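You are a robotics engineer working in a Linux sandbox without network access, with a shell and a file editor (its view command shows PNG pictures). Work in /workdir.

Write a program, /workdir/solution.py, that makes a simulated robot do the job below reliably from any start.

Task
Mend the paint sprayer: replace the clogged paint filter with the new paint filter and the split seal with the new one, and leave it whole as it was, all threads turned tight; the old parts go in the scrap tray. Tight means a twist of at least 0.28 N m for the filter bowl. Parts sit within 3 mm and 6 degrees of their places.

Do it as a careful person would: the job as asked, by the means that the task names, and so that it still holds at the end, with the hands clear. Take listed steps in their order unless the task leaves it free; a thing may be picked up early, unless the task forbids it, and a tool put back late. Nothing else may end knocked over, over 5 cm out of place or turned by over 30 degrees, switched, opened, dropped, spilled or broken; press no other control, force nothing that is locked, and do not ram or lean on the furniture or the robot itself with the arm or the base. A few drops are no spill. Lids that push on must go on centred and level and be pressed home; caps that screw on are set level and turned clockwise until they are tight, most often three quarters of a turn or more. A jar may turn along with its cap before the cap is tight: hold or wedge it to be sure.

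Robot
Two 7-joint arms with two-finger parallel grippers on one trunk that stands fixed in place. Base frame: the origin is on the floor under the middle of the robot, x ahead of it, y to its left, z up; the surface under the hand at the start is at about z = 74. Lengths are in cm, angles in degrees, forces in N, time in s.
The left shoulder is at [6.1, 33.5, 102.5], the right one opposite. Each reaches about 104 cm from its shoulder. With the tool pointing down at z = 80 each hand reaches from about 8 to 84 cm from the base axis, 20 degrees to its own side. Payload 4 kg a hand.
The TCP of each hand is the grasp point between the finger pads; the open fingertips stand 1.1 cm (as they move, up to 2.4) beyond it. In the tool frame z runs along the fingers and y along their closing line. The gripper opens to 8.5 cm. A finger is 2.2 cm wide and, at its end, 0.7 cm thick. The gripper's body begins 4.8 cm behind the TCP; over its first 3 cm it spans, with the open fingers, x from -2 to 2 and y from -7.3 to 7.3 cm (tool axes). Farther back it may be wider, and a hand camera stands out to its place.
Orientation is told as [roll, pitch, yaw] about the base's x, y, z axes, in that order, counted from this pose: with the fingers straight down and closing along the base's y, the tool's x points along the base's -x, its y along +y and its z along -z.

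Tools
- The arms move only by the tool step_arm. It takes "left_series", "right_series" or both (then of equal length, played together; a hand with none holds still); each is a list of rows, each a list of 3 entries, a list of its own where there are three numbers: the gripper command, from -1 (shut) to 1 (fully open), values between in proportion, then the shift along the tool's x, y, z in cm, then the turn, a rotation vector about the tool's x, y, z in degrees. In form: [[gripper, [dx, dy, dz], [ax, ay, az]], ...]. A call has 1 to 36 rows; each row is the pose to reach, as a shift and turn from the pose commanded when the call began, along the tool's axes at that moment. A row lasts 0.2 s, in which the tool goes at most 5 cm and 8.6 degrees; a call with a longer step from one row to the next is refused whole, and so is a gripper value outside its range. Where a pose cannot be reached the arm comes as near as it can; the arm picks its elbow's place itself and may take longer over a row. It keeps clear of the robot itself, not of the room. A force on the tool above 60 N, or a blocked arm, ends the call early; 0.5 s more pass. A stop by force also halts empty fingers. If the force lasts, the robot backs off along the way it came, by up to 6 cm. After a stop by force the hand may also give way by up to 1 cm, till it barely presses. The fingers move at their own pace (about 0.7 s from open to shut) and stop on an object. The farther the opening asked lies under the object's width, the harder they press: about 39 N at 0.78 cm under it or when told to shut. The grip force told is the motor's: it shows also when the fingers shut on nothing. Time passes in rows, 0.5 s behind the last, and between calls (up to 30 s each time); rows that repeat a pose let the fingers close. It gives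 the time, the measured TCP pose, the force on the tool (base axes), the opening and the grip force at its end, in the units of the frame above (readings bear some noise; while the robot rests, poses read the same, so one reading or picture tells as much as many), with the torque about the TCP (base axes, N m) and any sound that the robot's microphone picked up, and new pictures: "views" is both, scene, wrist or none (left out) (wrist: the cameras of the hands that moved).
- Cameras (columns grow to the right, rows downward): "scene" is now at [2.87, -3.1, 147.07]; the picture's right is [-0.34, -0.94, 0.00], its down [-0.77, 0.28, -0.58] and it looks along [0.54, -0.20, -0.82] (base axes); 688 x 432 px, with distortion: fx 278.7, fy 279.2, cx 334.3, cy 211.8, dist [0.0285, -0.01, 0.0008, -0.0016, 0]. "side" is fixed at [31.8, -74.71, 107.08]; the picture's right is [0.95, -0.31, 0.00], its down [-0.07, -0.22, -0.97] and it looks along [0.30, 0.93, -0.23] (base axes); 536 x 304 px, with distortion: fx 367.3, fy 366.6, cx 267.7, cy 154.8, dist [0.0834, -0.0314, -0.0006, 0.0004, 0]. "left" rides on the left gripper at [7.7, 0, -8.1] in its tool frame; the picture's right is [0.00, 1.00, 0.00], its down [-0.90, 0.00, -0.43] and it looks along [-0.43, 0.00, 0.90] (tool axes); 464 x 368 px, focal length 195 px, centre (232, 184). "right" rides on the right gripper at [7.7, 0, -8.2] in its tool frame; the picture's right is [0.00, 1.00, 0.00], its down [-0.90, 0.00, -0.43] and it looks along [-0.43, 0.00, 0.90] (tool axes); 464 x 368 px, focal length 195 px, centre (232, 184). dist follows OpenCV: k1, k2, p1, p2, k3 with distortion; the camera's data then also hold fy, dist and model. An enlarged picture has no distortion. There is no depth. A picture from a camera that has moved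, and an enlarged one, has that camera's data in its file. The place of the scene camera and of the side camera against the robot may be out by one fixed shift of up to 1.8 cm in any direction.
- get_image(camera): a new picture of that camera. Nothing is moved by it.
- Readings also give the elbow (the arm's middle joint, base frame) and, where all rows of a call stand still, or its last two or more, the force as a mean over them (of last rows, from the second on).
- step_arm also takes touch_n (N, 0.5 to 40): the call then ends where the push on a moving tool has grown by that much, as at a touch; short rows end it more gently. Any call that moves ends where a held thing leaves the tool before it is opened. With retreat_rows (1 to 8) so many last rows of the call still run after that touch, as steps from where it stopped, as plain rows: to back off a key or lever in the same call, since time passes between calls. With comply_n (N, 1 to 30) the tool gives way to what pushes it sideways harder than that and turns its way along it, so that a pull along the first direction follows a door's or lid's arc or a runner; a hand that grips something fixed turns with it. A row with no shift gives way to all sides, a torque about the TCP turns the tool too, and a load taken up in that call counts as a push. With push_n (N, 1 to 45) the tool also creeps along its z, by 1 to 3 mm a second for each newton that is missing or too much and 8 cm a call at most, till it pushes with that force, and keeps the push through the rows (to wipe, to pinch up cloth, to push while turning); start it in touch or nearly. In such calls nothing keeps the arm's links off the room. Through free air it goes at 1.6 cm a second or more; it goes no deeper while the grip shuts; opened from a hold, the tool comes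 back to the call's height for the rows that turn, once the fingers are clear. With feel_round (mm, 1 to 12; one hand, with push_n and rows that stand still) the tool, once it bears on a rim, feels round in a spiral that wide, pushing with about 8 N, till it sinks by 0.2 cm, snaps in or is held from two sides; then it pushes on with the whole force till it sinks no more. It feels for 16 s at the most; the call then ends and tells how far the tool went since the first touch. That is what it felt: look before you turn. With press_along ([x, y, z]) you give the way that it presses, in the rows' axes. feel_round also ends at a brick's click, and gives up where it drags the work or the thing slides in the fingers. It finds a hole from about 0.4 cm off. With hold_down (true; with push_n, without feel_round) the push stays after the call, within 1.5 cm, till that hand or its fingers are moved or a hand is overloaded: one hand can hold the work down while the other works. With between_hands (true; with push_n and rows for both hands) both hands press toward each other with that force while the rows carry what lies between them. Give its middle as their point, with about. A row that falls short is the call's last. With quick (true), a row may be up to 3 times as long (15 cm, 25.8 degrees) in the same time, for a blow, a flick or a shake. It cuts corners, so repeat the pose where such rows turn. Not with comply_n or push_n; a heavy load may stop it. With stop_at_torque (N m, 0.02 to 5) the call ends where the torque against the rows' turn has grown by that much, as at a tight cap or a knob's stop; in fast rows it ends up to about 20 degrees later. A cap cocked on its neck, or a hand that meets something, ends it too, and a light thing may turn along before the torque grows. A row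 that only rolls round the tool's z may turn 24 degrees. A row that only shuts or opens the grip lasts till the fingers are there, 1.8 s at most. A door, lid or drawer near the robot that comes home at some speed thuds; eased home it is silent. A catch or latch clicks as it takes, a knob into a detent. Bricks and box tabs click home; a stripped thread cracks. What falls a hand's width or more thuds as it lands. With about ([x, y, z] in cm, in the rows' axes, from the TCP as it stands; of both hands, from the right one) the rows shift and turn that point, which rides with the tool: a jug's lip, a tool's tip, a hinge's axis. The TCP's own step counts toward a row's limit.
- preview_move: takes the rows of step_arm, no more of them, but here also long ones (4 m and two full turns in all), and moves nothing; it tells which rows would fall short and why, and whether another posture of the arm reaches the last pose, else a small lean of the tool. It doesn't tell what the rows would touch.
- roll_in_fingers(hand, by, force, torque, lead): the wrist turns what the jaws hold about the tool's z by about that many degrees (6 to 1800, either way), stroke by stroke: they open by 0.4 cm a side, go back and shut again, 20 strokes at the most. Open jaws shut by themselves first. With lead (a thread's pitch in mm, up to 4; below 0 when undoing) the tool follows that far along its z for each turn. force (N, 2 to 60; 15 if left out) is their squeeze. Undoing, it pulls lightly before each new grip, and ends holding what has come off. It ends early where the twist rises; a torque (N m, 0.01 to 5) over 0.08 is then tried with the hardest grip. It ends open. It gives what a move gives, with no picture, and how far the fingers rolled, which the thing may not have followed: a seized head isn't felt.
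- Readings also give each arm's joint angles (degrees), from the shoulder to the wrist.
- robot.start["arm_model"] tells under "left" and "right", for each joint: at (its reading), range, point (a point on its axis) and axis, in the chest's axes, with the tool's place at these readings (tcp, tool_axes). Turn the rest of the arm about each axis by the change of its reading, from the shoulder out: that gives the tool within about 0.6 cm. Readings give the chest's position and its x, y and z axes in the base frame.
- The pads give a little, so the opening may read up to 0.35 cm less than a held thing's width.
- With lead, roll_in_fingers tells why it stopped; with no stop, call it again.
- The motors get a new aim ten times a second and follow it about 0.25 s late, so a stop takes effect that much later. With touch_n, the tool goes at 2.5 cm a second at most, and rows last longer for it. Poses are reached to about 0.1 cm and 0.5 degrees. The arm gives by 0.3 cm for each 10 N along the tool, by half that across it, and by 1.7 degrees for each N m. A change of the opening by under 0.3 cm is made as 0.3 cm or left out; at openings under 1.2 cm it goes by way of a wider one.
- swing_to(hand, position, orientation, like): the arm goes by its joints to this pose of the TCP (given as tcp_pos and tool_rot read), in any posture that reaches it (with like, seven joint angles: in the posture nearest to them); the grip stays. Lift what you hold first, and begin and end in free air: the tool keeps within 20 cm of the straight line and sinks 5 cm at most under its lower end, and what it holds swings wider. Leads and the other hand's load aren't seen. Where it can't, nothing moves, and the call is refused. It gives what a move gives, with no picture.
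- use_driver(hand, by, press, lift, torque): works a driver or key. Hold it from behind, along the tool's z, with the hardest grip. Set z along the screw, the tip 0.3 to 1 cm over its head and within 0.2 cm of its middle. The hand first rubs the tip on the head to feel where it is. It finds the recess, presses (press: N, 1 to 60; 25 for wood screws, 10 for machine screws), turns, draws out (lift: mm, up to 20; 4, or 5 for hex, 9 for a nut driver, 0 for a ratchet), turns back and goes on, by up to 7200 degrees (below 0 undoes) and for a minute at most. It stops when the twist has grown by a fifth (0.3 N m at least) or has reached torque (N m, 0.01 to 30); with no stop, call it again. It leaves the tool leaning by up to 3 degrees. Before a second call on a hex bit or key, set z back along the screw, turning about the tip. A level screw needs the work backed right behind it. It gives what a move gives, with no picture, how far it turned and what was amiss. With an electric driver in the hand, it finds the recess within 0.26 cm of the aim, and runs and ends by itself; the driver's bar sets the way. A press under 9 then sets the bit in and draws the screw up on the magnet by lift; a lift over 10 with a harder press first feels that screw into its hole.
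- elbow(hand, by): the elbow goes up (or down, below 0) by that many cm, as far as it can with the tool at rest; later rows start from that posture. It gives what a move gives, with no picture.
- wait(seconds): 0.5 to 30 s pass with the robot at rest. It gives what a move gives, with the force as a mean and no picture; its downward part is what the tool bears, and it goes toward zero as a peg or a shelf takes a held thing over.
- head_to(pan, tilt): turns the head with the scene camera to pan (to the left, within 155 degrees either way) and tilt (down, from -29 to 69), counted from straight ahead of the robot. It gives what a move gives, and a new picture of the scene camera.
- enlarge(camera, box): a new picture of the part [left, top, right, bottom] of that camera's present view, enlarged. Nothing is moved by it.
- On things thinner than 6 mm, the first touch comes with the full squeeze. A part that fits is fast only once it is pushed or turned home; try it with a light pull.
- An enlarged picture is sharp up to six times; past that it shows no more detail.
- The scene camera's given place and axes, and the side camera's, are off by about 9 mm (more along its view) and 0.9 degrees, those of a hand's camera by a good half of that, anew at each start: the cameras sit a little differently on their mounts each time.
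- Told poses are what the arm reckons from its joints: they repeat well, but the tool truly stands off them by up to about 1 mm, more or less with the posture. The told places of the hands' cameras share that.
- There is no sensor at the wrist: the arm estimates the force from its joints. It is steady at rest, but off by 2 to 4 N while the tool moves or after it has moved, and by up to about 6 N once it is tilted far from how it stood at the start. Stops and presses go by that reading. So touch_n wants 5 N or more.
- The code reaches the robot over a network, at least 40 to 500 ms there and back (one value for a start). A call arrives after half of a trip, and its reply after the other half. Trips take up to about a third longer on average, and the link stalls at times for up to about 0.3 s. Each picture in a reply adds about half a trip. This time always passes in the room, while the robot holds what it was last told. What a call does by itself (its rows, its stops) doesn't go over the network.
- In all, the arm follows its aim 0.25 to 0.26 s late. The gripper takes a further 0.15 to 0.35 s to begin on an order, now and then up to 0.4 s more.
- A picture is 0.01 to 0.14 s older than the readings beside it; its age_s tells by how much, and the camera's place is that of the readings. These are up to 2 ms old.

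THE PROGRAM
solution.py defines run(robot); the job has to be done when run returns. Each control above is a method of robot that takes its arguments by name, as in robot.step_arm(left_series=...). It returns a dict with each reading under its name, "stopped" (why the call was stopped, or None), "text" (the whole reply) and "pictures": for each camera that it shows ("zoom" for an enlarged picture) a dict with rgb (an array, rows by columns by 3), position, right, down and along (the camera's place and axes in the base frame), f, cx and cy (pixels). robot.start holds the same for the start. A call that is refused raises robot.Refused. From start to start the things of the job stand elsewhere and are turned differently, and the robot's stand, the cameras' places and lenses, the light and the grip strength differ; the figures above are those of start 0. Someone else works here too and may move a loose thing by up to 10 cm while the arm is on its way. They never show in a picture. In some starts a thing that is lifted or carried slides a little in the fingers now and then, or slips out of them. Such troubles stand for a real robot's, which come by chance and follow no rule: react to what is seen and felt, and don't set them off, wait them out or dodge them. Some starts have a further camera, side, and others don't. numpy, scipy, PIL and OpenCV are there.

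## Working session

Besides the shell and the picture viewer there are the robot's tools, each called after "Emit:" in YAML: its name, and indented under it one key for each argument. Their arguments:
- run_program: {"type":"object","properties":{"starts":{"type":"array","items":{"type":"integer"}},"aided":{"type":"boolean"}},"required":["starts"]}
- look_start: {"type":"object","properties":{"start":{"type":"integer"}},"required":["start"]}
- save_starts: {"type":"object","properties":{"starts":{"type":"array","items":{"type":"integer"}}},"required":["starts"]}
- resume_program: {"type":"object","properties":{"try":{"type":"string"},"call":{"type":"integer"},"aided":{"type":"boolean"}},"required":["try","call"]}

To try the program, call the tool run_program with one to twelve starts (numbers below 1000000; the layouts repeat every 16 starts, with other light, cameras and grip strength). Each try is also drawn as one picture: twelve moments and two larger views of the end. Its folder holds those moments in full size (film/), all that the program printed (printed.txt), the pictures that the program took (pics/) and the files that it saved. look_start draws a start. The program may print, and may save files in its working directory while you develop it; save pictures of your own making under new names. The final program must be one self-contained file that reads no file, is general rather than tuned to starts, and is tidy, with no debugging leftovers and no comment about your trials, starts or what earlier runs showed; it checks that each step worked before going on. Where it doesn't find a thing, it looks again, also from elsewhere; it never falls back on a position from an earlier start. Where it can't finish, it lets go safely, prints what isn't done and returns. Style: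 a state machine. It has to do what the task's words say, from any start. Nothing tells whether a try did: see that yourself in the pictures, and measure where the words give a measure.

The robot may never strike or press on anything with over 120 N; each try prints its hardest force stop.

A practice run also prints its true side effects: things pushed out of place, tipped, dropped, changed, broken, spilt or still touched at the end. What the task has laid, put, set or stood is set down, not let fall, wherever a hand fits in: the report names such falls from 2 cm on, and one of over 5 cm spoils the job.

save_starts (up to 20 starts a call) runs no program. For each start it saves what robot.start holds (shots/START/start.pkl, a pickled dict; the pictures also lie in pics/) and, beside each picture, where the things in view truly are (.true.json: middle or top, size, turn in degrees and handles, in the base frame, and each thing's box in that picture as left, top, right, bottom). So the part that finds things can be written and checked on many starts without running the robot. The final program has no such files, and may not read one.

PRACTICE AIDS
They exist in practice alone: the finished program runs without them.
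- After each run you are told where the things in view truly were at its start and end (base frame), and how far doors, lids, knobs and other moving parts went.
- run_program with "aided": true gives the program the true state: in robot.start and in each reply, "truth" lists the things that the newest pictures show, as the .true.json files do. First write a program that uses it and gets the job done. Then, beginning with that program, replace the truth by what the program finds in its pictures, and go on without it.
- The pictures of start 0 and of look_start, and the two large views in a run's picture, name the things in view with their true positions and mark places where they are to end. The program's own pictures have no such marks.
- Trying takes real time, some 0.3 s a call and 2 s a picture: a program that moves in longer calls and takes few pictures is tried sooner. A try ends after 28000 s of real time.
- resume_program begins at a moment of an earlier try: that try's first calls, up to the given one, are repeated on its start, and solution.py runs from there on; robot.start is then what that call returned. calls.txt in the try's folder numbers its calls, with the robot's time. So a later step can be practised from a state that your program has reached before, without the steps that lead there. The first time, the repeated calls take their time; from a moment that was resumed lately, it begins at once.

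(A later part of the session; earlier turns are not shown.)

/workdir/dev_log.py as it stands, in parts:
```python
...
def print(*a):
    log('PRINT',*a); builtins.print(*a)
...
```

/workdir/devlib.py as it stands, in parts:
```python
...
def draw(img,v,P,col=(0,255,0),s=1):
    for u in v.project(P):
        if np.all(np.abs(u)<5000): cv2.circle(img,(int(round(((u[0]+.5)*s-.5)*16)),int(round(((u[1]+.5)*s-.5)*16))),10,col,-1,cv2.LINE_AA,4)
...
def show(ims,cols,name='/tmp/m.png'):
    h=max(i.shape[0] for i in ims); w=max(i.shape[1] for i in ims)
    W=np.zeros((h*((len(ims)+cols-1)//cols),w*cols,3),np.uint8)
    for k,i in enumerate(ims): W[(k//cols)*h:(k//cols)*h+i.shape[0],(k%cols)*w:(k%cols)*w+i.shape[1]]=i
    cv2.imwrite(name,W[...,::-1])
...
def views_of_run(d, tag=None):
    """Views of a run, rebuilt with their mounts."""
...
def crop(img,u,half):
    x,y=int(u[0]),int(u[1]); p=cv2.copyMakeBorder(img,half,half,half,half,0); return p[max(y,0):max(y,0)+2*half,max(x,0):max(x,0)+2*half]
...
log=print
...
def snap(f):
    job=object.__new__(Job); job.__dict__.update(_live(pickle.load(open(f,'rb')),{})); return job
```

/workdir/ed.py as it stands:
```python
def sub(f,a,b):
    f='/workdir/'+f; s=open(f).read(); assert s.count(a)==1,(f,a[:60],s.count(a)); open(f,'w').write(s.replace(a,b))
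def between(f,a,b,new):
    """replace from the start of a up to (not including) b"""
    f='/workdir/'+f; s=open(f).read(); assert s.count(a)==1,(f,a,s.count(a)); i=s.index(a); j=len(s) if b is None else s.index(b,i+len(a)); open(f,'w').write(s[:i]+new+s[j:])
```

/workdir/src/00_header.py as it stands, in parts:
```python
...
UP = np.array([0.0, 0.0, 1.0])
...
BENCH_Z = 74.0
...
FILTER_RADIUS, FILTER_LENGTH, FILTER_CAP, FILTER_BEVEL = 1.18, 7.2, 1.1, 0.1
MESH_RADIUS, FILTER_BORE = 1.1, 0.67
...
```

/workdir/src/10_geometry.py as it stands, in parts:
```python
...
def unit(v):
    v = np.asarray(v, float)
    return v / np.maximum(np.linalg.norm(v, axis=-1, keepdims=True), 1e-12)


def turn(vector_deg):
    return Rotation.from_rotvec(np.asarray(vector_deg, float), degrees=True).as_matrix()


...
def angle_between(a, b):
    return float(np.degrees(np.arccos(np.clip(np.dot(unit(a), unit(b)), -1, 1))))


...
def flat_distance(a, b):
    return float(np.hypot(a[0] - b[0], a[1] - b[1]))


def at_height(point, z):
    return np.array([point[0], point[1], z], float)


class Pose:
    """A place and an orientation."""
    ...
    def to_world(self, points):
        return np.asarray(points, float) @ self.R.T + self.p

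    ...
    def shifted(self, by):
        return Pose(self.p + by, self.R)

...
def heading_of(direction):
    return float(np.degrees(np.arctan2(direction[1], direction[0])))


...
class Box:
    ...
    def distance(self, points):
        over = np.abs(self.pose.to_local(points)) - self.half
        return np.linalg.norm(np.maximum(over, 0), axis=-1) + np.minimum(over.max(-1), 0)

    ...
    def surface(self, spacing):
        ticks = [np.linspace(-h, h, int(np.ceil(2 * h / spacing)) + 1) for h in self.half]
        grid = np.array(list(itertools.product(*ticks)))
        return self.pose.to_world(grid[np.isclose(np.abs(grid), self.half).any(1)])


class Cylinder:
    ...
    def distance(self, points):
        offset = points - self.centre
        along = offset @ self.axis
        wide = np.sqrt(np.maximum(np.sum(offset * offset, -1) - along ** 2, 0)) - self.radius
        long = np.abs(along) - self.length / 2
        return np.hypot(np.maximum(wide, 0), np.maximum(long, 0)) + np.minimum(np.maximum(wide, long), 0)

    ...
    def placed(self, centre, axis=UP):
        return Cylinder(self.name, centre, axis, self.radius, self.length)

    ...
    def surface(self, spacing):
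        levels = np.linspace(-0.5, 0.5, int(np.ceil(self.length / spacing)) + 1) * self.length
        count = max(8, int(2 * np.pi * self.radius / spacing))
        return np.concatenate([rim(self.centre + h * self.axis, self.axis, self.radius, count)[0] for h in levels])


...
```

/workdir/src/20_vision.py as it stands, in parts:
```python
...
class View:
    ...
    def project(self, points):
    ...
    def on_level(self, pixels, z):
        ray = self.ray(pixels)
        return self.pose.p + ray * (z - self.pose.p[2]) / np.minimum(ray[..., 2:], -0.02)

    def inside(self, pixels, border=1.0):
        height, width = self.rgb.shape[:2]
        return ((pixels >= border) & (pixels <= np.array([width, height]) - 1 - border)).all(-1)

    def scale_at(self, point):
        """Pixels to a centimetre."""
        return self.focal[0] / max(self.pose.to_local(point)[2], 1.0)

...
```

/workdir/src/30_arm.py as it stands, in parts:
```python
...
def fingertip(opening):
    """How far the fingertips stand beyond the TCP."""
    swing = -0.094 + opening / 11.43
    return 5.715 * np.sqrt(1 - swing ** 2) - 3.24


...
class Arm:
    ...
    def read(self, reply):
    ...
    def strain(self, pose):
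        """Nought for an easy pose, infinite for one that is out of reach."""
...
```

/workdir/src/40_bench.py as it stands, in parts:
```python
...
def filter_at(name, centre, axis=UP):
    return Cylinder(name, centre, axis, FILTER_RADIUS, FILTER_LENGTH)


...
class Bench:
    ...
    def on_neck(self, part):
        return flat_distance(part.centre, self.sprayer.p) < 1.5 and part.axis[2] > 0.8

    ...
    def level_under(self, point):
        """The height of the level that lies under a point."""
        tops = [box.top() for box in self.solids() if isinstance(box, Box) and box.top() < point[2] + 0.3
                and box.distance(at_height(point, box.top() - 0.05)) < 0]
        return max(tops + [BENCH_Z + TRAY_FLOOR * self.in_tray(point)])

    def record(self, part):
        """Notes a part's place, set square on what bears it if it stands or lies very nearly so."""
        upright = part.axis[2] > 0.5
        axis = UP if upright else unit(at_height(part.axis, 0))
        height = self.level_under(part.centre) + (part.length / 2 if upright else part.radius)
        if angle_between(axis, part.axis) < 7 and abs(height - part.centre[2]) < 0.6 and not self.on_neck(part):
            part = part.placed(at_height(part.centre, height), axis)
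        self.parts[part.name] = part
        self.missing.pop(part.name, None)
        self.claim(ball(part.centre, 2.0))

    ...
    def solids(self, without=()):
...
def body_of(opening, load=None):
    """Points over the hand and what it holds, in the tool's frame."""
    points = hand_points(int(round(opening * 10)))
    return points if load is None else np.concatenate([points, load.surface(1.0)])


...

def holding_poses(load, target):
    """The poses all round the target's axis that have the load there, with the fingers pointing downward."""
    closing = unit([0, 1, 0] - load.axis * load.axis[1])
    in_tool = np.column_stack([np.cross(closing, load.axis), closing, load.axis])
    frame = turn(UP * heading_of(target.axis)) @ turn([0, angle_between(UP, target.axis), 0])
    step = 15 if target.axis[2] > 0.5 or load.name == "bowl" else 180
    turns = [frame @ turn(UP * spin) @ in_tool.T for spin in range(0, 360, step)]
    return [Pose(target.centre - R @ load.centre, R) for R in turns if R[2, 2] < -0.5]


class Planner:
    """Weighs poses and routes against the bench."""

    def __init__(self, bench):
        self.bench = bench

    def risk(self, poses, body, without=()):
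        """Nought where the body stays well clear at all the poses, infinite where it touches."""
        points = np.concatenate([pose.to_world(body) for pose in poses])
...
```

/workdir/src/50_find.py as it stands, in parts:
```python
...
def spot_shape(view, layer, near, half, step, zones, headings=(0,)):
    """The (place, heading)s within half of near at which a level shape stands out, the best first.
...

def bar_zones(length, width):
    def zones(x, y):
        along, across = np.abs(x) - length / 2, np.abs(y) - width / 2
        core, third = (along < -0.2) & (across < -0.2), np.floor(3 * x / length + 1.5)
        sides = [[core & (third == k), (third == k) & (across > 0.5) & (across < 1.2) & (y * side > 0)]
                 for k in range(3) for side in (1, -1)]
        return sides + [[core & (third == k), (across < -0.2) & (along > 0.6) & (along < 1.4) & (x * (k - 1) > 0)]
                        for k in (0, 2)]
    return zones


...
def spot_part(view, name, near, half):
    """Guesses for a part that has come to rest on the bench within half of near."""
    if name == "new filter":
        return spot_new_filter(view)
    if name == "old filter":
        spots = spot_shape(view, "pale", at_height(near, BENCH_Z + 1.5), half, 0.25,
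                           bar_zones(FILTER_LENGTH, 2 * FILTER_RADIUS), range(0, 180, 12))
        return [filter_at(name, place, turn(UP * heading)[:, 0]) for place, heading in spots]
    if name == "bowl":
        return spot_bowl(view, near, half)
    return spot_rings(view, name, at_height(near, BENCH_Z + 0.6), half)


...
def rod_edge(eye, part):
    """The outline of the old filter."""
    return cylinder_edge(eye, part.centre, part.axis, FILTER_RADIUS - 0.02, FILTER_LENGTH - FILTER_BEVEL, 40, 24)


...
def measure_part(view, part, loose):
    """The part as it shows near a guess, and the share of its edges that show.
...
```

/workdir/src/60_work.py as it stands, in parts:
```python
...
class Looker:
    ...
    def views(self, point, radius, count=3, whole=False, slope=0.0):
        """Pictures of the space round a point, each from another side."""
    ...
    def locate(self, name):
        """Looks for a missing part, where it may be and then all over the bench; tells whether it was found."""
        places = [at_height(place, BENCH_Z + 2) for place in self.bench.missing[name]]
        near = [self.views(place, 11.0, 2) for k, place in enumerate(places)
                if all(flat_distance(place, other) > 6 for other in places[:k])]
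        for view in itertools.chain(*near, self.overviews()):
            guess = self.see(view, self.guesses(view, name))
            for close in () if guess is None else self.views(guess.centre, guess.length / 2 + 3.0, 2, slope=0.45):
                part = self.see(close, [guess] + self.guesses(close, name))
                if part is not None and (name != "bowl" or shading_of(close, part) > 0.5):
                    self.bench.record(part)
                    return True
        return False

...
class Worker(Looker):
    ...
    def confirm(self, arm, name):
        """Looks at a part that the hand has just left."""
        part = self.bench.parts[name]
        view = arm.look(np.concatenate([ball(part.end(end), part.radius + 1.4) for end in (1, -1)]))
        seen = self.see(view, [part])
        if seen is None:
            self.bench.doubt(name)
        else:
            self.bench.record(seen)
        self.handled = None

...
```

Emit:
resume_program:
  try: "039_start0"
  call: 85
  aided: true

```text
start 0: the program ran to its end; ended at 371 s after 27 calls; force stops 0; side effects: none; picture: runs/040_start0/film.png
truly, at the start (base frame, cm): new seal middle [66.5, -7.5, 76.6], turned 180.0 degrees; new paint filter middle [60.7, -2.3, 77.6], turned 95.0 degrees; filter bowl middle [59.0, 5.0, 84.6], turned -90.0 degrees; scrap tray top [50.8, -17.5, 74.4], turned -93.0 degrees; scrap tray middle [50.8, -17.5, 75.5], turned -93.0 degrees; tub of joint compound middle [52.0, -57.0, 93.5], turned -76.0 degrees
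truly, at the end (base frame, cm): new seal middle [66.5, -7.5, 76.6], turned 180.0 degrees; new paint filter middle [60.7, -2.3, 77.6], turned 95.0 degrees; filter bowl middle [68.3, 2.5, 79.4], turned -65.0 degrees; clogged paint filter middle [59.0, 5.0, 84.4], turned -89.0 degrees; split seal middle [59.0, 5.0, 81.0], turned -97.0 degrees; scrap tray top [50.8, -17.5, 74.4], turned -93.0 degrees; tub of joint compound middle [52.0, -57.0, 93.5], turned -76.0 degrees; leaflet middle [95.4, 0.2, 87.3], turned -90.0 degrees; scrap tray middle [50.8, -17.5, 75.5], turned -93.0 degrees; cup of water middle [51.0, -77.0, 93.5], turned -86.0 degrees; door sample middle [70.0, 39.5, 74.9], turned -4.0 degrees; countertop sample middle [55.0, 39.5, 74.9], turned 3.0 degrees
truly, parts that move: brown mailer right front ear turns from 90 (shut) to 0 (open) degrees: -0 at the start, -0 to -0 on the way, -0 at the end; brown mailer right inner wall turns from 90 (shut) to 0 (open) degrees: 0 at the start, 0 to 0 on the way, 0 at the end; brown mailer right wall top turns from 90 (shut) to 0 (open) degrees: 0 at the start, 0 to 0 on the way, 0 at the end; brown mailer right outer wall turns from 90 (shut) to 0 (open) degrees: 0 at the start, 0 to 0 on the way, 0 at the end; brown mailer front wall turns from 90 (shut) to 0 (open) degrees: 0 at the start, 0 to 0 on the way, 0 at the end; brown mailer right back ear turns from 90 (shut) to 0 (open) degrees: 0 at the start, 0 to 0 on the way, 0 at the end
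Not done: the clogged filter is not in the tray; the split seal is not in the tray; the new seal is not fitted; the new filter is not fitted; the bowl is not on; the bowl is not tight.
```

```bash
cd /workdir && cut -c1-260 runs/040_start0/log.txt | head -40
```

```text
[ 85    0.0   0.5] STATE take_off_bowl
[ 88  323.7   1.4] GRIP bowl left slant 0 at [59.07  5.07 90.27] lean [-0. -0.] hd 52 posture [10.6 71.3 93.9 10.2] risk 0.0 part [59.07  5.07 85.44] truth ([59.0, 5.0, 85.4], 0)
[ 91  330.7   1.6] see bowl [58.96  5.05 85.42] [-0.  0.  1.] 0.76 1 truth ([59.0, 5.0, 85.4], 0)
[102  353.1   1.9] HOVER bowl [68.19  2.64 79.4 ] [0. 0. 1.] lean [0. 0.] hd 45 posture [  3.   81.5 105.2  10.1] risk 0.0 open 4.97
[103  353.1   3.0] see bowl [68.28  2.7  83.87] [-0. -0.  1.] 0.76 1 truth ([68.3, 2.6, 83.8], 0)
[109  366.4   3.0] LOWER gap 0.08 F [0.1 0.4 0.7] open 4.97
[112  370.4   4.0] see bowl [68.29  2.52 79.41] [-0. -0.  1.] 0.79 1 truth ([68.3, 2.5, 79.4], 0)
[112  370.4   4.0] STATE decide
[112  370.4   4.0] STATE scrap_filter
[112  370.4   4.0] PRINT Not done: the clogged filter is not in the tray; the split seal is not in the tray; the new seal is not fitted; the new filter is not fitted; the bowl is not on; the bowl is not tight.
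```

```bash
cd /workdir && ls -d runs/039_*; for s in 1 2 3 4 5 6 7 8 9 10 11; do d=runs/039_start$s; [ -d $d ] && { echo == $s; grep -E "DROPPED|LOCATED (old|new seal|new filter) (True|False)|PRINT" $d/log.txt | grep -v "dev drop" | cut -c1-200 | awk '!s[substr($0,20)]++' | tail -n +2| head -16; }; done; cat t24.py
```

```text
runs/039_start0
runs/039_start1
runs/039_start11
runs/039_start14
runs/039_start2
runs/039_start3
runs/039_start5
runs/039_start9
== 1
[ 97  333.5  12.5] DROPPED old filter 0.27 [56.06 -0.11 92.57]
[116  375.2  21.8] LOCATED new filter True [65.86  2.36 77.6 ] [0. 0. 1.] truth ([65.8, 2.3, 77.6], 0)
[116  375.2  21.9] PRINT scrap_filter: no hand fits round the old filter
[152  459.1  40.5] LOCATED new filter True [65.87  2.36 77.6 ] [0. 0. 1.] truth ([65.8, 2.3, 77.6], 0)
[170  502.1  50.2] LOCATED new filter True [65.87  2.39 77.6 ] [0. 0. 1.] truth ([65.8, 2.3, 77.6], 0)
[173  510.2  50.2] PRINT Not done: the clogged filter is not in the tray; the split seal is not in the tray; the new seal is not fitted; the new filter is not fitted; the bowl is not on; the bowl is n
== 2
[ 94  308.1  11.1] DROPPED old filter 0.86 [69.48 12.93 85.15]
[132  389.4  34.2] PRINT The old filter does not show anywhere.
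[140  407.0  40.4] LOCATED new filter True [ 75.64 -10.94  77.6 ] [0. 0. 1.] truth ([75.7, -11.0, 77.6], 0)
[156  434.9  43.5] DROPPED old seal 0.43 [70.07  8.63 89.49]
[174  467.4  51.4] LOCATED new filter True [ 75.58 -10.93  77.6 ] [0. 0. 1.] truth ([75.7, -11.0, 77.6], 0)
[174  467.4  51.5] PRINT scrap_seal: no hand fits round the old seal
[208  538.8  66.4] LOCATED new filter True [ 75.57 -10.95  77.6 ] [0. 0. 1.] truth ([75.7, -11.0, 77.6], 0)
[226  576.7  73.3] PRINT Not done: the clogged filter is not in the tray; the split seal is not in the tray; the new seal is not fitted; the new filter is not fitted; the bowl is not on; the bowl is n
== 3
[ 95  317.7  12.0] DROPPED old filter 0.46 [ 61.84 -15.59  91.85]
[113  350.9  21.8] LOCATED new filter True [75.56 -0.83 77.6 ] [0. 0. 1.] truth ([75.6, -0.6, 77.6], 0)
[113  350.9  21.9] PRINT scrap_filter: no hand fits round the old filter
[130  386.4  30.3] LOCATED new filter True [75.53 -0.8  77.6 ] [0. 0. 1.] truth ([75.6, -0.6, 77.6], 0)
[147  422.4  39.6] LOCATED new filter True [75.54 -0.85 77.6 ] [0. 0. 1.] truth ([75.6, -0.6, 77.6], 0)
[164  458.9  48.8] LOCATED new filter True [75.55 -0.79 77.6 ] [0. 0. 1.] truth ([75.6, -0.6, 77.6], 0)
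[167  466.9  48.8] PRINT Not done: the clogged filter is not in the tray; the split seal is not in the tray; the new seal is not fitted; the new filter is not fitted; the bowl is not on; the bowl is n
== 5
[ 96  330.0  12.8] DROPPED old filter 0.43 [56.85 -4.71 91.67]
[115  370.8  21.3] LOCATED new filter True [51.69  1.63 77.6 ] [0. 0. 1.] truth ([51.5, 1.6, 77.6], 0)
[115  370.8  21.4] PRINT scrap_filter: no hand fits round the old filter
[133  413.0  30.8] LOCATED new filter True [51.67  1.65 77.6 ] [0. 0. 1.] truth ([51.5, 1.6, 77.6], 0)
[169  496.7  49.6] LOCATED new filter True [51.65  1.63 77.6 ] [0. 0. 1.] truth ([51.5, 1.6, 77.6], 0)
[172  503.6  49.6] PRINT Not done: the clogged filter is not in the tray; the split seal is not in the tray; the new seal is not fitted; the new filter is not fitted; the bowl is not on; the bowl is n
== 9
[ 91  306.7  11.1] DROPPED old filter 0.65 [ 52.28 -15.16  90.59]
[114  352.5  22.4] LOCATED new filter True [ 77.82 -10.74  77.6 ] [0. 0. 1.] truth ([77.9, -10.7, 77.6], 0)
[114  352.5  22.4] PRINT scrap_filter: no hand fits round the old filter
[131  388.9  31.3] LOCATED new filter True [ 77.84 -10.73  77.6 ] [0. 0. 1.] truth ([77.9, -10.7, 77.6], 0)
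[166  455.4  34.3] DROPPED old seal 0.85 [ 53.26 -16.26  84.55]
[184  490.4  41.5] LOCATED new filter True [ 77.84 -10.76  77.6 ] [0. 0. 1.] truth ([77.9, -10.7, 77.6], 0)
[202  519.3  42.8] DROPPED new seal 0.85 [58.92  5.11 85.47]
[212  538.5  45.5] LOCATED new seal True [59.82 -1.27 74.86] [ 0.01 -0.02  1.  ] truth ([60.2, -1.2, 74.2], 180)
[220  556.0  50.8] LOCATED new filter True [ 77.83 -10.75  77.6 ] [0. 0. 1.] truth ([77.9, -10.7, 77.6], 0)
[223  562.0  51.6] PRINT fit_seal: the new seal is not where it was
[232  579.7  54.6] LOCATED new seal True [59.92 -1.26 74.24] [0. 0. 1.] truth ([60.2, -1.2, 74.2], 180)
[239  598.0  58.5] PRINT Not done: the new seal is not fitted; the new filter is not fitted; the bowl is not on; the bowl is not tight.
== 11
[101  309.6  10.8] DROPPED old filter 0.63 [56.73 -0.54 90.59]
[150  416.9  40.4] PRINT The old filter does not show anywhere.
[158  435.0  45.8] LOCATED new filter True [70.95  2.39 77.6 ] [0. 0. 1.] truth ([70.9, 2.5, 77.6], 0)
[175  464.6  51.8] DROPPED old seal 0.16 [58.57  7.19 89.43]
[202  513.2  54.8] PRINT The old seal does not show anywhere.
[210  528.9  59.9] LOCATED new filter True [70.91  2.4  77.6 ] [0. 0. 1.] truth ([70.9, 2.5, 77.6], 0)
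[225  553.7  61.2] DROPPED new seal 0.16 [65.08 -1.7  89.48]
[235  570.9  62.5] LOCATED new seal True [54.62 -0.74 74.64] [0. 0. 1.] truth ([54.5, -0.7, 74.6], 0)
[244  591.2  67.7] LOCATED new filter True [70.9   2.42 77.6 ] [0. 0. 1.] truth ([70.9, 2.5, 77.6], 0)
[285  656.5  69.1] DROPPED new filter 0.63 [61.37  8.29 92.51]
[295  674.5  71.7] LOCATED new filter True [73.03  5.45 75.18] [0.94 0.35 0.  ] truth ([73.2, 5.6, 75.2], 90)
[358  941.5  79.3] PRINT Not done: the clogged filter is not in the tray; the split seal is not in the tray.
exec(open('devlib.py').read())
for s in (0,2,3,10,12):
    job=snap(sorted(glob.glob(f'runs/036_start{s}/snap*stand*'),key=lambda f:int(f.split('snap_')[1].split('_')[0]))[0]); bowl=job.bench.parts['bowl']; P=job.planner
    y=job.bench.sprayer.p[1]
    targets=[(3,bowl.placed([x,y+yy,79.4])) for x,yy in ((62,24.5),(66,25),(58,24),(53,24),(69,0))]
    t0=time.time(); g=P.best_grip(job.arms,[bowl],TIPPING_GRIPS,targets,(HOVER,HOVER)); t1=time.time()
    lying = [(cost, bowl_at(at_height(target.centre, BENCH_Z + BOWL_LYING), turn(UP * heading)[:, 0])) for cost, target in targets[:5] for heading in range(0, 360, 30)]
    ways = [P.best_pose(arm, load_for(bowl, *grip[1:]), lying, HOVER) for arm in job.arms for grip in TIPPING_GRIPS[:2]]
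    t2=time.time(); T=[(c,t) for c,_,t in ways if t is not None]
    g2=P.best_grip(job.arms,[bowl],CROSS_GRIPS,T,(HOVER,HOVER))
    F=lambda g: None if g is None else (g[0].side,g[1].axis,np.round(split_attitude(g[2].R)[0]))
    print(s,bowl.centre,bowl.axis,F(g),'| cross',F(g2),[(round(c,1),t.centre[:2],t.axis[:2]) for c,t in T][:2],f'{t1-t0:.1f} {t2-t1:.1f} {time.time()-t2:.1f}')
```

```bash
cd /workdir && cat > t26.py <<'E'
exec(open('devlib.py').read())
ims=[]
for s in (1,3,5,9):
    fs=sorted(glob.glob(f'runs/039_start{s}/snap*scrap_filter*'),key=lambda f:int(f.split('snap_')[1].split('_')[0]))
    job=snap(fs[1]); p=job.bench.parts['old filter']; P=job.planner
    near=sorted((round(float(so.distance(p.surface(.5)).min()),2),so.name) for so in job.bench.solids(['old filter']))[:4]
    tr=[l for l in open(f'runs/039_start{s}/log.txt') if 'LOCATED old filter' in l][0]
    print(s,fs[1],p.centre,p.axis,near,tr[-45:-1])
    vs=[v for v in views_of_run(f'runs/039_start{s}','locate') if v.r['n']<int(fs[1].split('snap_')[1].split('_')[0]) and flat_distance(v.on_level(v.centre*0+np.array(v.rgb.shape[1::-1])/2,75),p.centre)<4]
    v=vs[-1]; im=v.rgb.copy(); draw(im,v,rod_edge(v.pose.p,p)[0][::2]); ims.append(cv2.resize(im,(464,368)))
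show(ims,2)
E
python t26.py
```

```text
1 runs/039_start1/snap_116_scrap_filter.pkl [63.62 -2.23 75.18] [ 1.   -0.06  0.  ] [(0.0, 'bench'), (0.83, 'block'), (2.07, 'new seal'), (2.09, 'peg')]  -0.06  0.  ] truth ([63.5, -2.3, 75.2], 90)
3 runs/039_start3/snap_113_scrap_filter.pkl [61.04 -6.3  75.18] [ 0.99 -0.13  0.  ] [(0.01, 'bench'), (0.91, 'plate'), (1.77, 'block'), (1.96, 'manifold')]  -0.13  0.  ] truth ([61.0, -6.0, 75.2], 90)
5 runs/039_start5/snap_115_scrap_filter.pkl [67.29  6.5  74.02] [ 0.93  0.36 -0.05] [(-1.34, 'bench'), (-0.33, 'motor plate'), (0.14, 'motor'), (0.33, 'plate')] 3  0.36 -0.05] truth ([66.8, 5.8, 75.2], 90)
9 runs/039_start9/snap_114_scrap_filter.pkl [48.94 -2.35 74.42] [0.44 0.89 0.07] [(-0.98, 'bench'), (3.43, 'plate'), (3.53, 'tray'), (4.08, 'outlet')] 44 0.89 0.07] truth ([49.2, -2.8, 75.2], 90)
```

View /tmp/m.png

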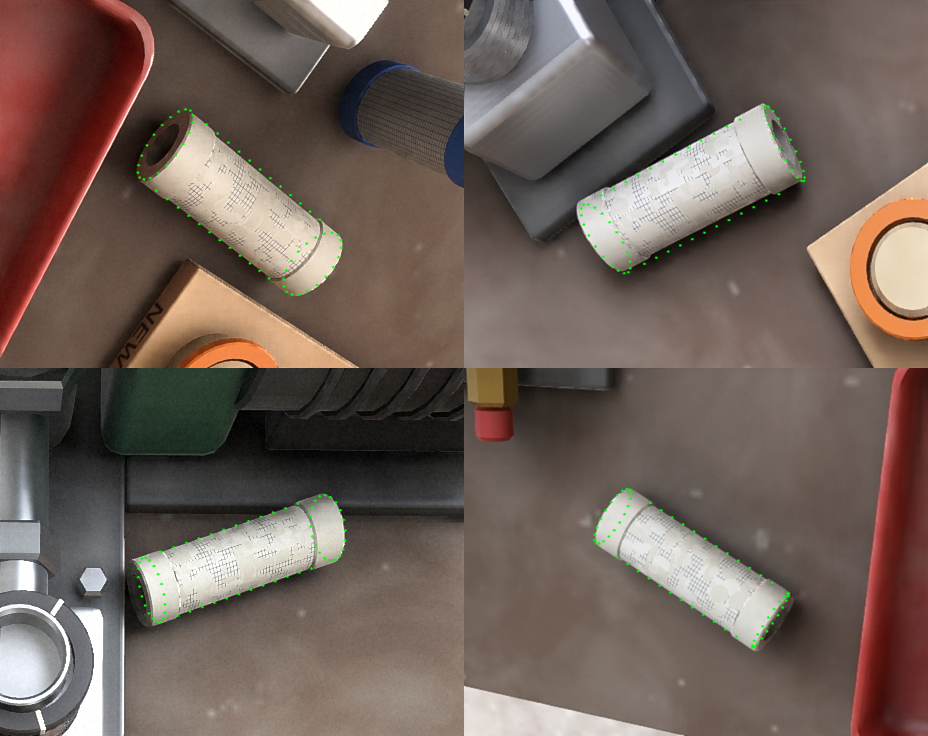

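```bash
cd /workdir && cat > t27.py <<'E'
exec(open('devlib.py').read())
for s,c,ax in ((1,None,None),(3,[61,-6.0,75.18],None),(5,[66.8,5.8,75.18],[.93,.36,0])):
    fs=sorted(glob.glob(f'runs/039_start{s}/snap*scrap_filter*'),key=lambda f:int(f.split('snap_')[1].split('_')[0]))
    job=snap(fs[1]); p=job.bench.parts['old filter']; P=job.planner
    if c: p=job.bench.parts['old filter']=p.placed(c,p.axis if ax is None else ax)
    print('==',s,job.bench.sprayer.p,heading_of(job.bench.sprayer.R[:,0]),job.bench.block.p,heading_of(job.bench.block.R[:,0]),job.bench.tray.p,{k:v.centre for k,v in job.bench.parts.items()})
    res=[]
    for room in (1.6,0.8):
      for slant in (90,-90,70,-70,45,-45):
        for bite in (0.8,0.4,0.1):
          for depth in (0.7,1.3,3.6):
            axis=np.array([np.sin(np.radians(slant)),0,-np.cos(np.radians(slant))])
            load=Cylinder(p.name,UP*(fingertip(2*p.radius)-bite)-axis*(p.length/2-depth),axis,p.radius,p.length)
            for part in (p,p.placed(p.centre,-p.axis)):
                closing=unit([0,1,0]-load.axis*load.axis[1]); in_tool=np.column_stack([np.cross(closing,load.axis),closing,load.axis])
                frame=turn(UP*heading_of(part.axis))@turn([0,angle_between(UP,part.axis),0])
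                for spin in range(0,360,15):
                    R=frame@turn(UP*spin)@in_tool.T
                    if R[2,2]>-.5: continue
                    pose=Pose(part.centre-R@load.centre,R)
                    st=min(a.strain(pose)+a.strain(pose.shifted(UP*4.5)) for a in job.arms)
                    if st==np.inf: continue
                    hand=np.concatenate([body_of(2*p.radius)[::2],body_of(2*p.radius+room)])
                    pts=np.concatenate([pose.to_world(hand),pose.shifted(UP*2).to_world(hand)])
                    d=sorted((round(float(so.distance(pts).min()),2),so.name) for so in job.bench.solids(['old filter']))
                    res.append((d[0][0],room,slant,bite,depth,spin,round(st,1),d[:2]))
    res.sort(key=lambda r:-r[0])
    for room in (1.6,.8):
        for r in [r for r in res if r[1]==room][:4]: print(r[1:])
        print('  plain',[r[1:] for r in res if r[1]==room and r[5]%180==0 and r[4]==1.3][:2])
E
python t27.py
```

```text
== 1 [59.01  5.03 74.  ] -0.12886497103133365 [66.54 -7.41 74.  ] 0.016434881049153166 [51.58 -6.67 74.  ] {'old seal': array([59.01,  5.03, 81.04]), 'new seal': array([66.55, -7.44, 76.64]), 'old filter': array([63.62, -2.23, 75.18]), 'bowl': array([49.15, 26.57, 79.4 ]), 'new filter': array([65.86,  2.36, 77.6 ])}
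(1.6, 90, 0.1, 0.7, 165, np.float64(2.0), [(0.53, 'bench'), (0.79, 'tray')])
(1.6, 90, 0.1, 1.3, 165, np.float64(2.7), [(0.53, 'bench'), (1.27, 'old seal')])
(1.6, -90, 0.1, 0.7, 345, 0.0, [(0.53, 'bench'), (0.79, 'tray')])
(1.6, -90, 0.1, 1.3, 345, 0.0, [(0.53, 'bench'), (1.27, 'old seal')])
  plain [(1.6, 90, 0.1, 1.3, 180, np.float64(0.8), [(-0.09, 'neck'), (0.02, 'neck')]), (1.6, -90, 0.1, 1.3, 0, np.float64(0.0), [(-0.09, 'neck'), (0.02, 'neck')])]
(0.8, 90, 0.1, 0.7, 165, np.float64(2.0), [(0.55, 'bench'), (0.85, 'tray')])
(0.8, 90, 0.1, 1.3, 165, np.float64(2.7), [(0.55, 'bench'), (1.25, 'block')])
(0.8, -90, 0.1, 0.7, 345, 0.0, [(0.55, 'bench'), (0.85, 'tray')])
(0.8, -90, 0.1, 1.3, 345, 0.0, [(0.55, 'bench'), (1.25, 'block')])
  plain [(0.8, 90, 0.1, 1.3, 180, np.float64(0.8), [(0.02, 'neck'), (0.29, 'neck')]), (0.8, -90, 0.1, 1.3, 0, np.float64(0.0), [(0.02, 'neck'), (0.29, 'neck')])]
== 3 [58.97 -0.1  74.  ] -0.06301988462192298 [ 66.4  -12.71  74.  ] -0.09060205196827698 [ 61.1  -25.54  74.  ] {'old seal': array([58.97, -0.1 , 81.04]), 'new seal': array([ 66.43, -12.73,  76.64]), 'old filter': array([61.  , -6.  , 75.18]), 'bowl': array([68.15,  0.88, 79.4 ]), 'new filter': array([75.56, -0.83, 77.6 ])}
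(1.6, 70, 0.1, 3.6, 195, np.float64(0.4), [(0.17, 'bench'), (0.41, 'manifold')])
(1.6, 90, 0.1, 0.7, 195, 0.0, [(0.14, 'block'), (0.52, 'new seal')])
(1.6, 90, 0.1, 1.3, 195, 0.0, [(0.14, 'block'), (0.53, 'bench')])
(1.6, 90, 0.4, 3.6, 195, 0.0, [(0.09, 'old seal'), (0.15, 'neck')])
  plain [(1.6, 90, 0.4, 1.3, 180, 0.0, [(0.07, 'bowl'), (0.13, 'plate')]), (1.6, 90, 0.1, 1.3, 180, 0.0, [(0.07, 'bowl'), (0.43, 'plate')])]
(0.8, 90, 0.1, 1.3, 195, 0.0, [(0.32, 'block'), (0.55, 'bench')])
(0.8, 90, 0.1, 3.6, 195, 0.0, [(0.3, 'old seal'), (0.55, 'bench')])
(0.8, -90, 0.1, 3.6, 345, 0.0, [(0.3, 'old seal'), (0.55, 'bench')])
(0.8, 90, 0.4, 0.7, 195, 0.0, [(0.26, 'bench'), (0.28, 'block')])
  plain [(0.8, 90, 0.1, 1.3, 180, 0.0, [(0.13, 'bowl'), (0.35, 'plate')]), (0.8, -90, 0.1, 1.3, 0, 0.9, [(0.13, 'bowl'), (0.35, 'plate')])]
== 5 [59.17  0.02 74.  ] -0.07270315904450797 [ 66.48 -12.42  74.  ] 0.050046689360231864 [ 52.99 -11.53  74.  ] {'old seal': array([59.17,  0.02, 81.04]), 'new seal': array([ 66.5 , -12.44,  76.64]), 'old filter': array([66.8 ,  5.8 , 75.18]), 'bowl': array([68.5 , 25.21, 79.4 ]), 'new filter': array([51.69,  1.63, 77.6 ])}
(1.6, -90, 0.1, 0.7, 330, np.float64(0.5), [(-0.12, 'bench'), (0.25, 'plate')])
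(1.6, -90, 0.1, 1.3, 330, np.float64(0.6), [(-0.12, 'bench'), (0.6, 'motor')])
(1.6, 90, 0.1, 3.6, 210, np.float64(2.7), [(-0.25, 'motor'), (-0.12, 'bench')])
(1.6, -90, 0.1, 3.6, 330, np.float64(2.7), [(-0.25, 'motor'), (-0.12, 'bench')])
  plain [(1.6, 45, 0.1, 1.3, 180, 0.1, [(-1.34, 'gearbox'), (-1.03, 'manifold')]), (1.6, -45, 0.1, 1.3, 0, 0.4, [(-1.34, 'gearbox'), (-1.03, 'manifold')])]
(0.8, -90, 0.1, 0.7, 330, np.float64(0.5), [(-0.0, 'bench'), (0.25, 'plate')])
(0.8, -90, 0.1, 1.3, 330, np.float64(0.6), [(-0.0, 'bench'), (0.69, 'motor')])
(0.8, 90, 0.1, 3.6, 210, np.float64(2.7), [(-0.15, 'motor'), (-0.0, 'bench')])
(0.8, -90, 0.1, 3.6, 330, np.float64(2.7), [(-0.15, 'motor'), (-0.0, 'bench')])
  plain [(0.8, 45, 0.1, 1.3, 180, 0.1, [(-1.23, 'gearbox'), (-1.03, 'manifold')]), (0.8, -45, 0.1, 1.3, 0, 0.4, [(-1.23, 'gearbox'), (-1.03, 'manifold')])]
```

```bash
cd /workdir && for s in 2 11; do echo == $s; grep -E "DROPPED|LOCATED old|see old" runs/039_start$s/log.txt | cut -c1-170 | head -24; done; python - <<'E'
import json
for s in (2,11,14):
    l=[json.loads(x) for x in open(f'/workdir/runs/039_start{s}/views.jsonl')][-1]['truth']
    print(s,{k:(v['centre'],v['tilt']) for k,v in l.items() if k in('clogged paint filter','split seal','scrap tray')})
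E
```

```text
== 2
[ 85  289.9  11.0] see old filter [58.97 10.1  84.4 ] [0. 0. 1.] 0.8 1 truth ([59.0, 10.0, 84.4], 0)
[ 94  308.1  11.1] DROPPED old filter 0.86 [69.48 12.93 85.15]
[102  323.0  12.5] see old filter [58.89  9.88 84.5 ] [-0.03 -0.03  1.  ] 0.5 3 truth ([72.1, 3.3, 77.6], 0)
[104  326.3  13.7] see old filter [74.01 13.26 75.71] [-0.16  0.97  0.2 ] 0.4 3 truth ([72.1, 3.3, 77.6], 0)
[106  331.4  14.8] see old filter [59.11  9.71 84.49] [0. 0. 1.] 0.68 1 truth ([72.1, 3.3, 77.6], 0)
[108  335.2  15.4] see old filter [59.19  9.93 84.51] [ 0.04 -0.02  1.  ] 0.23 2 truth ([72.1, 3.3, 77.6], 0)
[110  339.0  16.0] see old filter [68.98 15.22 75.58] [1.   0.01 0.  ] 0.51 3 truth ([72.1, 3.3, 77.6], 0)
[112  341.9  18.4] see old filter [58.48  9.89 84.68] [-0.08  0.05  1.  ] 0.76 4 truth ([72.1, 3.3, 77.6], 0)
[114  346.7  19.8] see old filter [68.04 15.33 75.44] [1.   0.01 0.01] 0.43 5 truth ([72.1, 3.3, 77.6], 0)
[116  351.4  20.2] see old filter [59.15 10.07 84.61] [0.02 0.02 1.  ] 0.26 2 truth ([72.1, 3.3, 77.6], 0)
[118  355.1  22.7] see old filter [ 98.13 -10.8   75.63] [ 0.96 -0.26 -0.  ] 0.55 4 truth ([72.1, 3.3, 77.6], 0)
[120  360.3  24.7] see old filter [59.43 10.3  84.51] [0.19 0.03 0.98] 0.43 3 truth ([72.1, 3.3, 77.6], 0)
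[122  364.9  26.4] see old filter [88.94  7.65 75.65] [-0.08  1.    0.01] 0.56 3 truth ([72.1, 3.3, 77.6], 0)
[124  368.9  27.7] see old filter [88.76  7.47 75.8 ] [-0.07  1.   -0.02] 0.4 1 truth ([72.1, 3.3, 77.6], 0)
[126  372.3  29.4] see old filter [89.11  7.8  75.63] [-0.08  1.   -0.  ] 0.44 4 truth ([72.1, 3.3, 77.6], 0)
[129  380.9  31.8] see old filter [ 62.16 -36.8   75.49] [ 1.   -0.01  0.01] 0.52 4 truth ([72.1, 3.3, 77.6], 0)
[132  389.4  34.2] see old filter [41.55 40.99 75.66] [0.05 1.   0.02] 0.47 2 truth ([72.1, 3.3, 77.6], 0)
[132  389.4  34.2] LOCATED old filter False   truth ([72.1, 3.3, 77.6], 0)
[143  414.5  42.9] see old seal [58.97 10.02 81.04] [0. 0. 1.] 0.98 1 truth ([59.0, 10.0, 81.0], 0)
[156  434.9  43.5] DROPPED old seal 0.43 [70.07  8.63 89.49]
[164  448.5  44.5] see old seal [82.72 16.21 74.37] [0.21 0.18 0.96] 0.71 1 truth ([83.1, 16.3, 74.2], 0)
[166  451.2  45.5] see old seal [82.92 16.38 74.35] [ 0. -0.  1.] 0.92 2 truth ([83.1, 16.3, 74.2], 0)
[166  451.2  45.5] LOCATED old seal True [82.92 16.38 74.24] [0. 0. 1.] truth ([83.1, 16.3, 74.2], 0)
[181  483.2  52.4] see old seal [82.69 16.24 74.31] [0.34 0.15 0.93] 0.65 1 truth ([83.1, 16.3, 74.2], 0)
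== 11
[ 88  288.9  10.7] see old filter [58.97  9.88 84.4 ] [0. 0. 1.] 0.77 1 truth ([59.0, 10.0, 84.4], 0)
[101  309.6  10.8] DROPPED old filter 0.63 [56.73 -0.54 90.59]
[109  323.3  11.9] see old filter [59.11  9.9  84.6 ] [0.05 0.04 1.  ] 0.62 3 truth ([27.1, 0.2, 1.2], 90)
[111  325.4  13.1] see old filter [59.14  9.9  84.75] [0.04 0.06 1.  ] 0.3 3 truth ([27.1, 0.2, 1.2], 90)
[114  333.2  14.7] see old filter [51.06  7.46 75.59] [ 1.   -0.05  0.07] 0.44 5 truth ([27.1, 0.2, 1.2], 90)
[116  336.4  15.9] see old filter [59.05  9.81 84.5 ] [0.03 0.03 1.  ] 0.25 2 truth ([27.1, 0.2, 1.2], 90)
[118  340.8  18.0] see old filter [59.21  9.6  84.36] [0. 0. 1.] 0.69 3 truth ([27.1, 0.2, 1.2], 90)
[120  345.5  19.6] see old filter [59.35  9.93 84.24] [0.1  0.03 0.99] 0.33 4 truth ([27.1, 0.2, 1.2], 90)
[122  350.2  21.1] see old filter [59.22  9.85 84.49] [ 0.07 -0.    1.  ] 0.32 4 truth ([27.1, 0.2, 1.2], 90)
[124  353.9  22.8] see old filter [58.65  9.72 84.65] [-0.08  0.05  1.  ] 0.71 3 truth ([27.1, 0.2, 1.2], 90)
[126  357.9  24.4] see old filter [58.53  9.79 84.73] [-0.16  0.01  0.99] 0.37 4 truth ([27.1, 0.2, 1.2], 90)
[128  362.7  25.5] see old filter [59.26  9.99 84.37] [0.06 0.03 1.  ] 0.28 4 truth ([27.1, 0.2, 1.2], 90)
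[130  367.0  28.2] see old filter [81.06 11.19 75.59] [-0.09  1.    0.03] 0.55 5 truth ([27.1, 0.2, 1.2], 90)
[132  372.3  29.7] see old filter [59.05 10.25 84.36] [-0.07  0.05  1.  ] 0.55 2 truth ([27.1, 0.2, 1.2], 90)
[134  376.1  31.7] see old filter [47.53 19.5  75.77] [1.   0.04 0.05] 0.96 3 truth ([27.1, 0.2, 1.2], 90)
[136  380.4  32.9] see old filter [41.71 21.36 75.53] [-0.38  0.92 -0.  ] 0.21 2 truth ([27.1, 0.2, 1.2], 90)
[138  384.8  33.5] see old filter [47.53 19.5  75.77] [1.   0.04 0.05] 0.0 1 truth ([27.1, 0.2, 1.2], 90)
[141  391.4  35.9] see old filter [ 66.74 -37.04  75.66] [-1.    0.03  0.07] 0.56 3 truth ([27.1, 0.2, 1.2], 90)
[143  396.1  37.0] see old filter [ 67.04 -36.52  75.53] [-1.    0.03  0.07] 0.32 2 truth ([27.1, 0.2, 1.2], 90)
[146  405.3  37.8] see old filter [ 74.9  -36.13  75.5 ] [-0.91  0.42  0.01] 0.06 2 truth ([27.1, 0.2, 1.2], 90)
[150  416.9  40.4] see old filter [41.91 50.98 75.71] [0.04 1.   0.04] 0.46 2 truth ([27.1, 0.2, 1.2], 90)
[150  416.9  40.4] LOCATED old filter False   truth ([27.1, 0.2, 1.2], 90)
[161  445.1  51.0] see old seal [58.98  9.94 81.04] [0. 0. 1.] 0.78 1 truth ([59.0, 10.0, 81.0], 0)
[175  464.6  51.8] DROPPED old seal 0.16 [58.57  7.19 89.43]
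2 {'scrap tray': ([71.1, 11.3, 75.5], 0), 'clogged paint filter': ([72.1, 3.3, 77.6], 0), 'split seal': ([83.1, 16.3, 74.2], 0)}
11 {'scrap tray': ([54.0, -2.3, 75.5], 0), 'clogged paint filter': ([27.1, 0.2, 1.2], 90), 'split seal': ([61.0, 15.1, 76.7], 118)}
14 {'scrap tray': ([54.4, -8.5, 75.5], 0), 'clogged paint filter': ([53.2, -5.4, 75.6], 90), 'split seal': ([51.8, -10.3, 74.6], 0)}
```

```bash
cd /workdir && python - <<'E'
from ed import *
sub('src/50_find.py','''def bar_zones(length, width):''','''def bore_zones(x, y):
    radius, sector = np.hypot(x, y), np.floor(np.arctan2(y, x) / np.pi * 4) % 8
    return [[(radius > FILTER_BORE + 0.1) & (radius < FILTER_RADIUS - 0.1) & (sector == k), radius < FILTER_BORE - 0.15]
            for k in range(8)]


def bar_zones(length, width):''')
sub('src/50_find.py','''        return [filter_at(name, place, turn(UP * heading)[:, 0]) for place, heading in spots]
''','''        tops = spot_shape(view, "pale", at_height(near, BENCH_Z + FILTER_LENGTH), half, 0.12, bore_zones)
        return ([filter_at(name, place, turn(UP * heading)[:, 0]) for place, heading in spots]
                + [filter_at(name, top - UP * FILTER_LENGTH / 2) for top, _ in tops[:2]])
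''')
E
cat > t28.py <<'E'
exec(open('devlib.py').read())
job=snap(sorted(glob.glob('runs/039_start2/snap*find_part*'),key=lambda f:int(f.split('snap_')[1].split('_')[0]))[1])
ims=[]
for v in views_of_run('runs/039_start2','locate'):
    if not 100<v.r['n']<133: continue
    aim=v.on_level(np.array(v.rgb.shape[1::-1])/2,76); t0=time.time()
    tops=spot_shape(v,'pale',at_height(aim,BENCH_Z+FILTER_LENGTH),20,0.12,bore_zones)
    inview=v.inside(v.project(np.array([72.1,3.3,81.2])))
    print(v.r['n'],inview,[(t[:2],round(measure_part(v,filter_at('old filter',t-UP*3.6),True)[1],2)) for t,_ in tops],round(time.time()-t0,1))
    if inview: ims.append(cv2.resize(crop(v.rgb,v.project(np.array([72.1,3.3,79])),int(6*v.scale_at(np.array([72.1,3.3,79])))),(300,300)))
show(ims,4)
E
python t28.py
```

```text
102 False [(array([72.08,  3.59]), np.float64(0.9)), (array([75.44,  6.95]), np.float64(0.28)), (array([75.44, 16.19]), np.float64(0.29)), (array([64.76, 13.91]), np.float64(0.32))] 0.6
104 False [(array([71.89,  3.71]), np.float64(0.78)), (array([56.53, 13.67]), np.float64(0.24)), (array([57.61, 11.39]), np.float64(0.44)), (array([72.97, 16.43]), np.float64(0.25))] 0.5
108 False [(array([64.23,  8.87]), np.float64(0.33)), (array([64.23, 15.71]), np.float64(0.47)), (array([64.23, 12.23]), np.float64(0.34)), (array([64.23, 13.91]), np.float64(0.35))] 0.6
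110 False [(array([56.65, 11.97]), np.float64(0.31)), (array([59.17, 12.45]), np.float64(0.31)), (array([57.25,  9.69]), np.float64(0.34)), (array([63.85, 14.01]), np.float64(0.24))] 0.6
114 False [(array([56.45, 12.  ]), np.float64(0.33)), (array([59.09, 12.48]), np.float64(0.21)), (array([67.61, 24.  ]), np.float64(0.38)), (array([58.73,  8.04]), np.float64(0.19))] 0.6
116 False [(array([64.12, 12.18]), np.float64(0.38)), (array([64.12, 16.62]), np.float64(0.56)), (array([58.48, 14.58]), np.float64(0.25)), (array([64.12, 13.86]), np.float64(0.42))] 0.6
124 False [(array([86.99,  3.9 ]), np.float64(0.12)), (array([87.95, 10.62]), np.float64(0.27)), (array([84.59,  4.62]), np.float64(0.06)), (array([91.19, 10.62]), np.float64(0.12))] 0.6
126 False [(array([91.48, 10.71]), np.float64(0.31)), (array([88.96, 11.91]), np.float64(0.08)), (array([88.36,  5.79]), np.float64(0.35)), (array([88.96,  7.83]), np.float64(0.14))] 0.6Traceback (most recent call last):
  File "/workdir/t28.py", line 11, in <module>
    show(ims,4)
    ~~~~^^^^^^^
  File "<string>", line 10, in show
ValueError: max() iterable argument is empty
```

View /tmp/m.png

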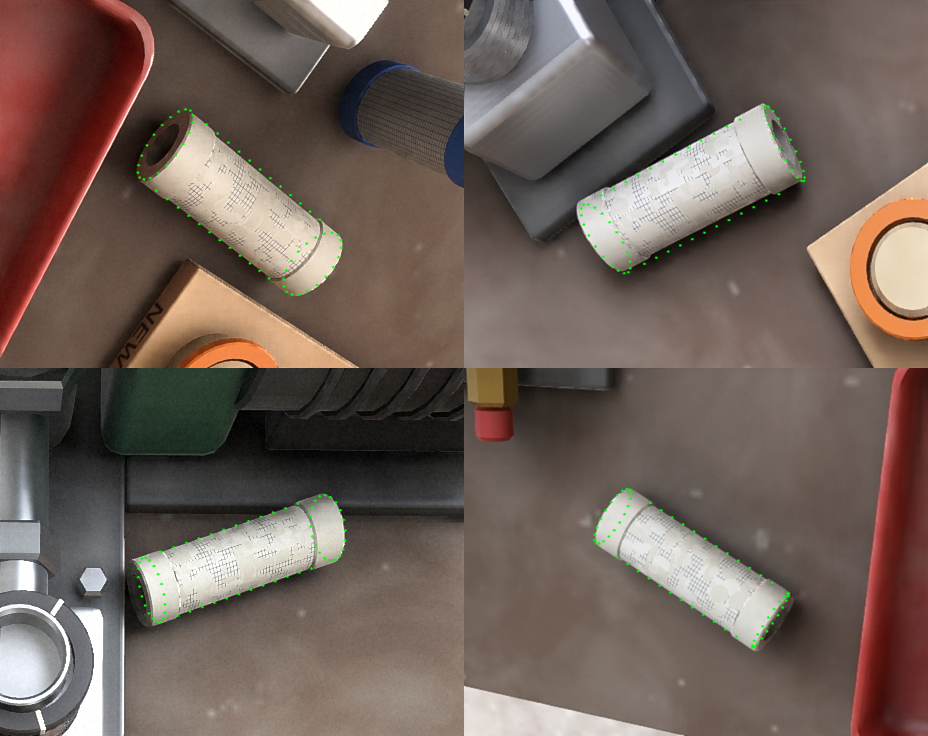

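```bash
cd /workdir && python - <<'E'
from ed import *
between('src/40_bench.py','    def record(self, part):','        self.parts[part.name] = part\n        self.missing.pop','''    def record(self, part, eye=None):
        """Notes a part's place, set square on what bears it if it stands or lies very nearly so.

        A part that was seen from an eye is kept on its line of sight."""
        upright = part.axis[2] > 0.5
        axis = UP if upright else unit(at_height(part.axis, 0))
        over = part.centre[2] - self.level_under(part.centre) - (part.length / 2 if upright else part.radius)
        if angle_between(axis, part.axis) < 7 and -2.0 < over < 0.7 and not self.on_neck(part):
            sight = UP if eye is None else eye - part.centre
            part = part.placed(part.centre - over * sight / sight[2], axis)
''')
sub('src/60_work.py','''                    self.bench.record(part)
                    return True''','''                    self.bench.record(part, close.pose.p)
                    return True''')
sub('src/60_work.py','''                            bench.record(part)
                    return''','''                            bench.record(part, view.pose.p)
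                    return''')
sub('src/60_work.py','''            self.bench.record(seen)
''','''            self.bench.record(seen, view.pose.p)
''')
between('src/40_bench.py','def holding_poses(load, target):','class Planner:','''def holding_poses(load, target):
    """Each (cost, pose) round the target's axis that has the load there, with the fingers pointing downward.

    Round a part that lies, the fingers had best be level with each other."""
    closing = unit([0, 1, 0] - load.axis * load.axis[1])
    in_tool = np.column_stack([np.cross(closing, load.axis), closing, load.axis])
    frame = turn(UP * heading_of(target.axis)) @ turn([0, angle_between(UP, target.axis), 0])
    turns = [frame @ turn(UP * spin) @ in_tool.T for spin in range(0, 360, 15)]
    return [(ROLL_COST[load.name == "bowl"] * abs(R[2, 1]), Pose(target.centre - R @ load.centre, R)) for R in turns if R[2, 2] < -0.5]


''')
E
grep -n "holding_poses" src/*.py
```

```text
src/40_bench.py:144:def holding_poses(load, target):
src/40_bench.py:221:                   for cost, target in targets for pose in holding_poses(load, target)]
```

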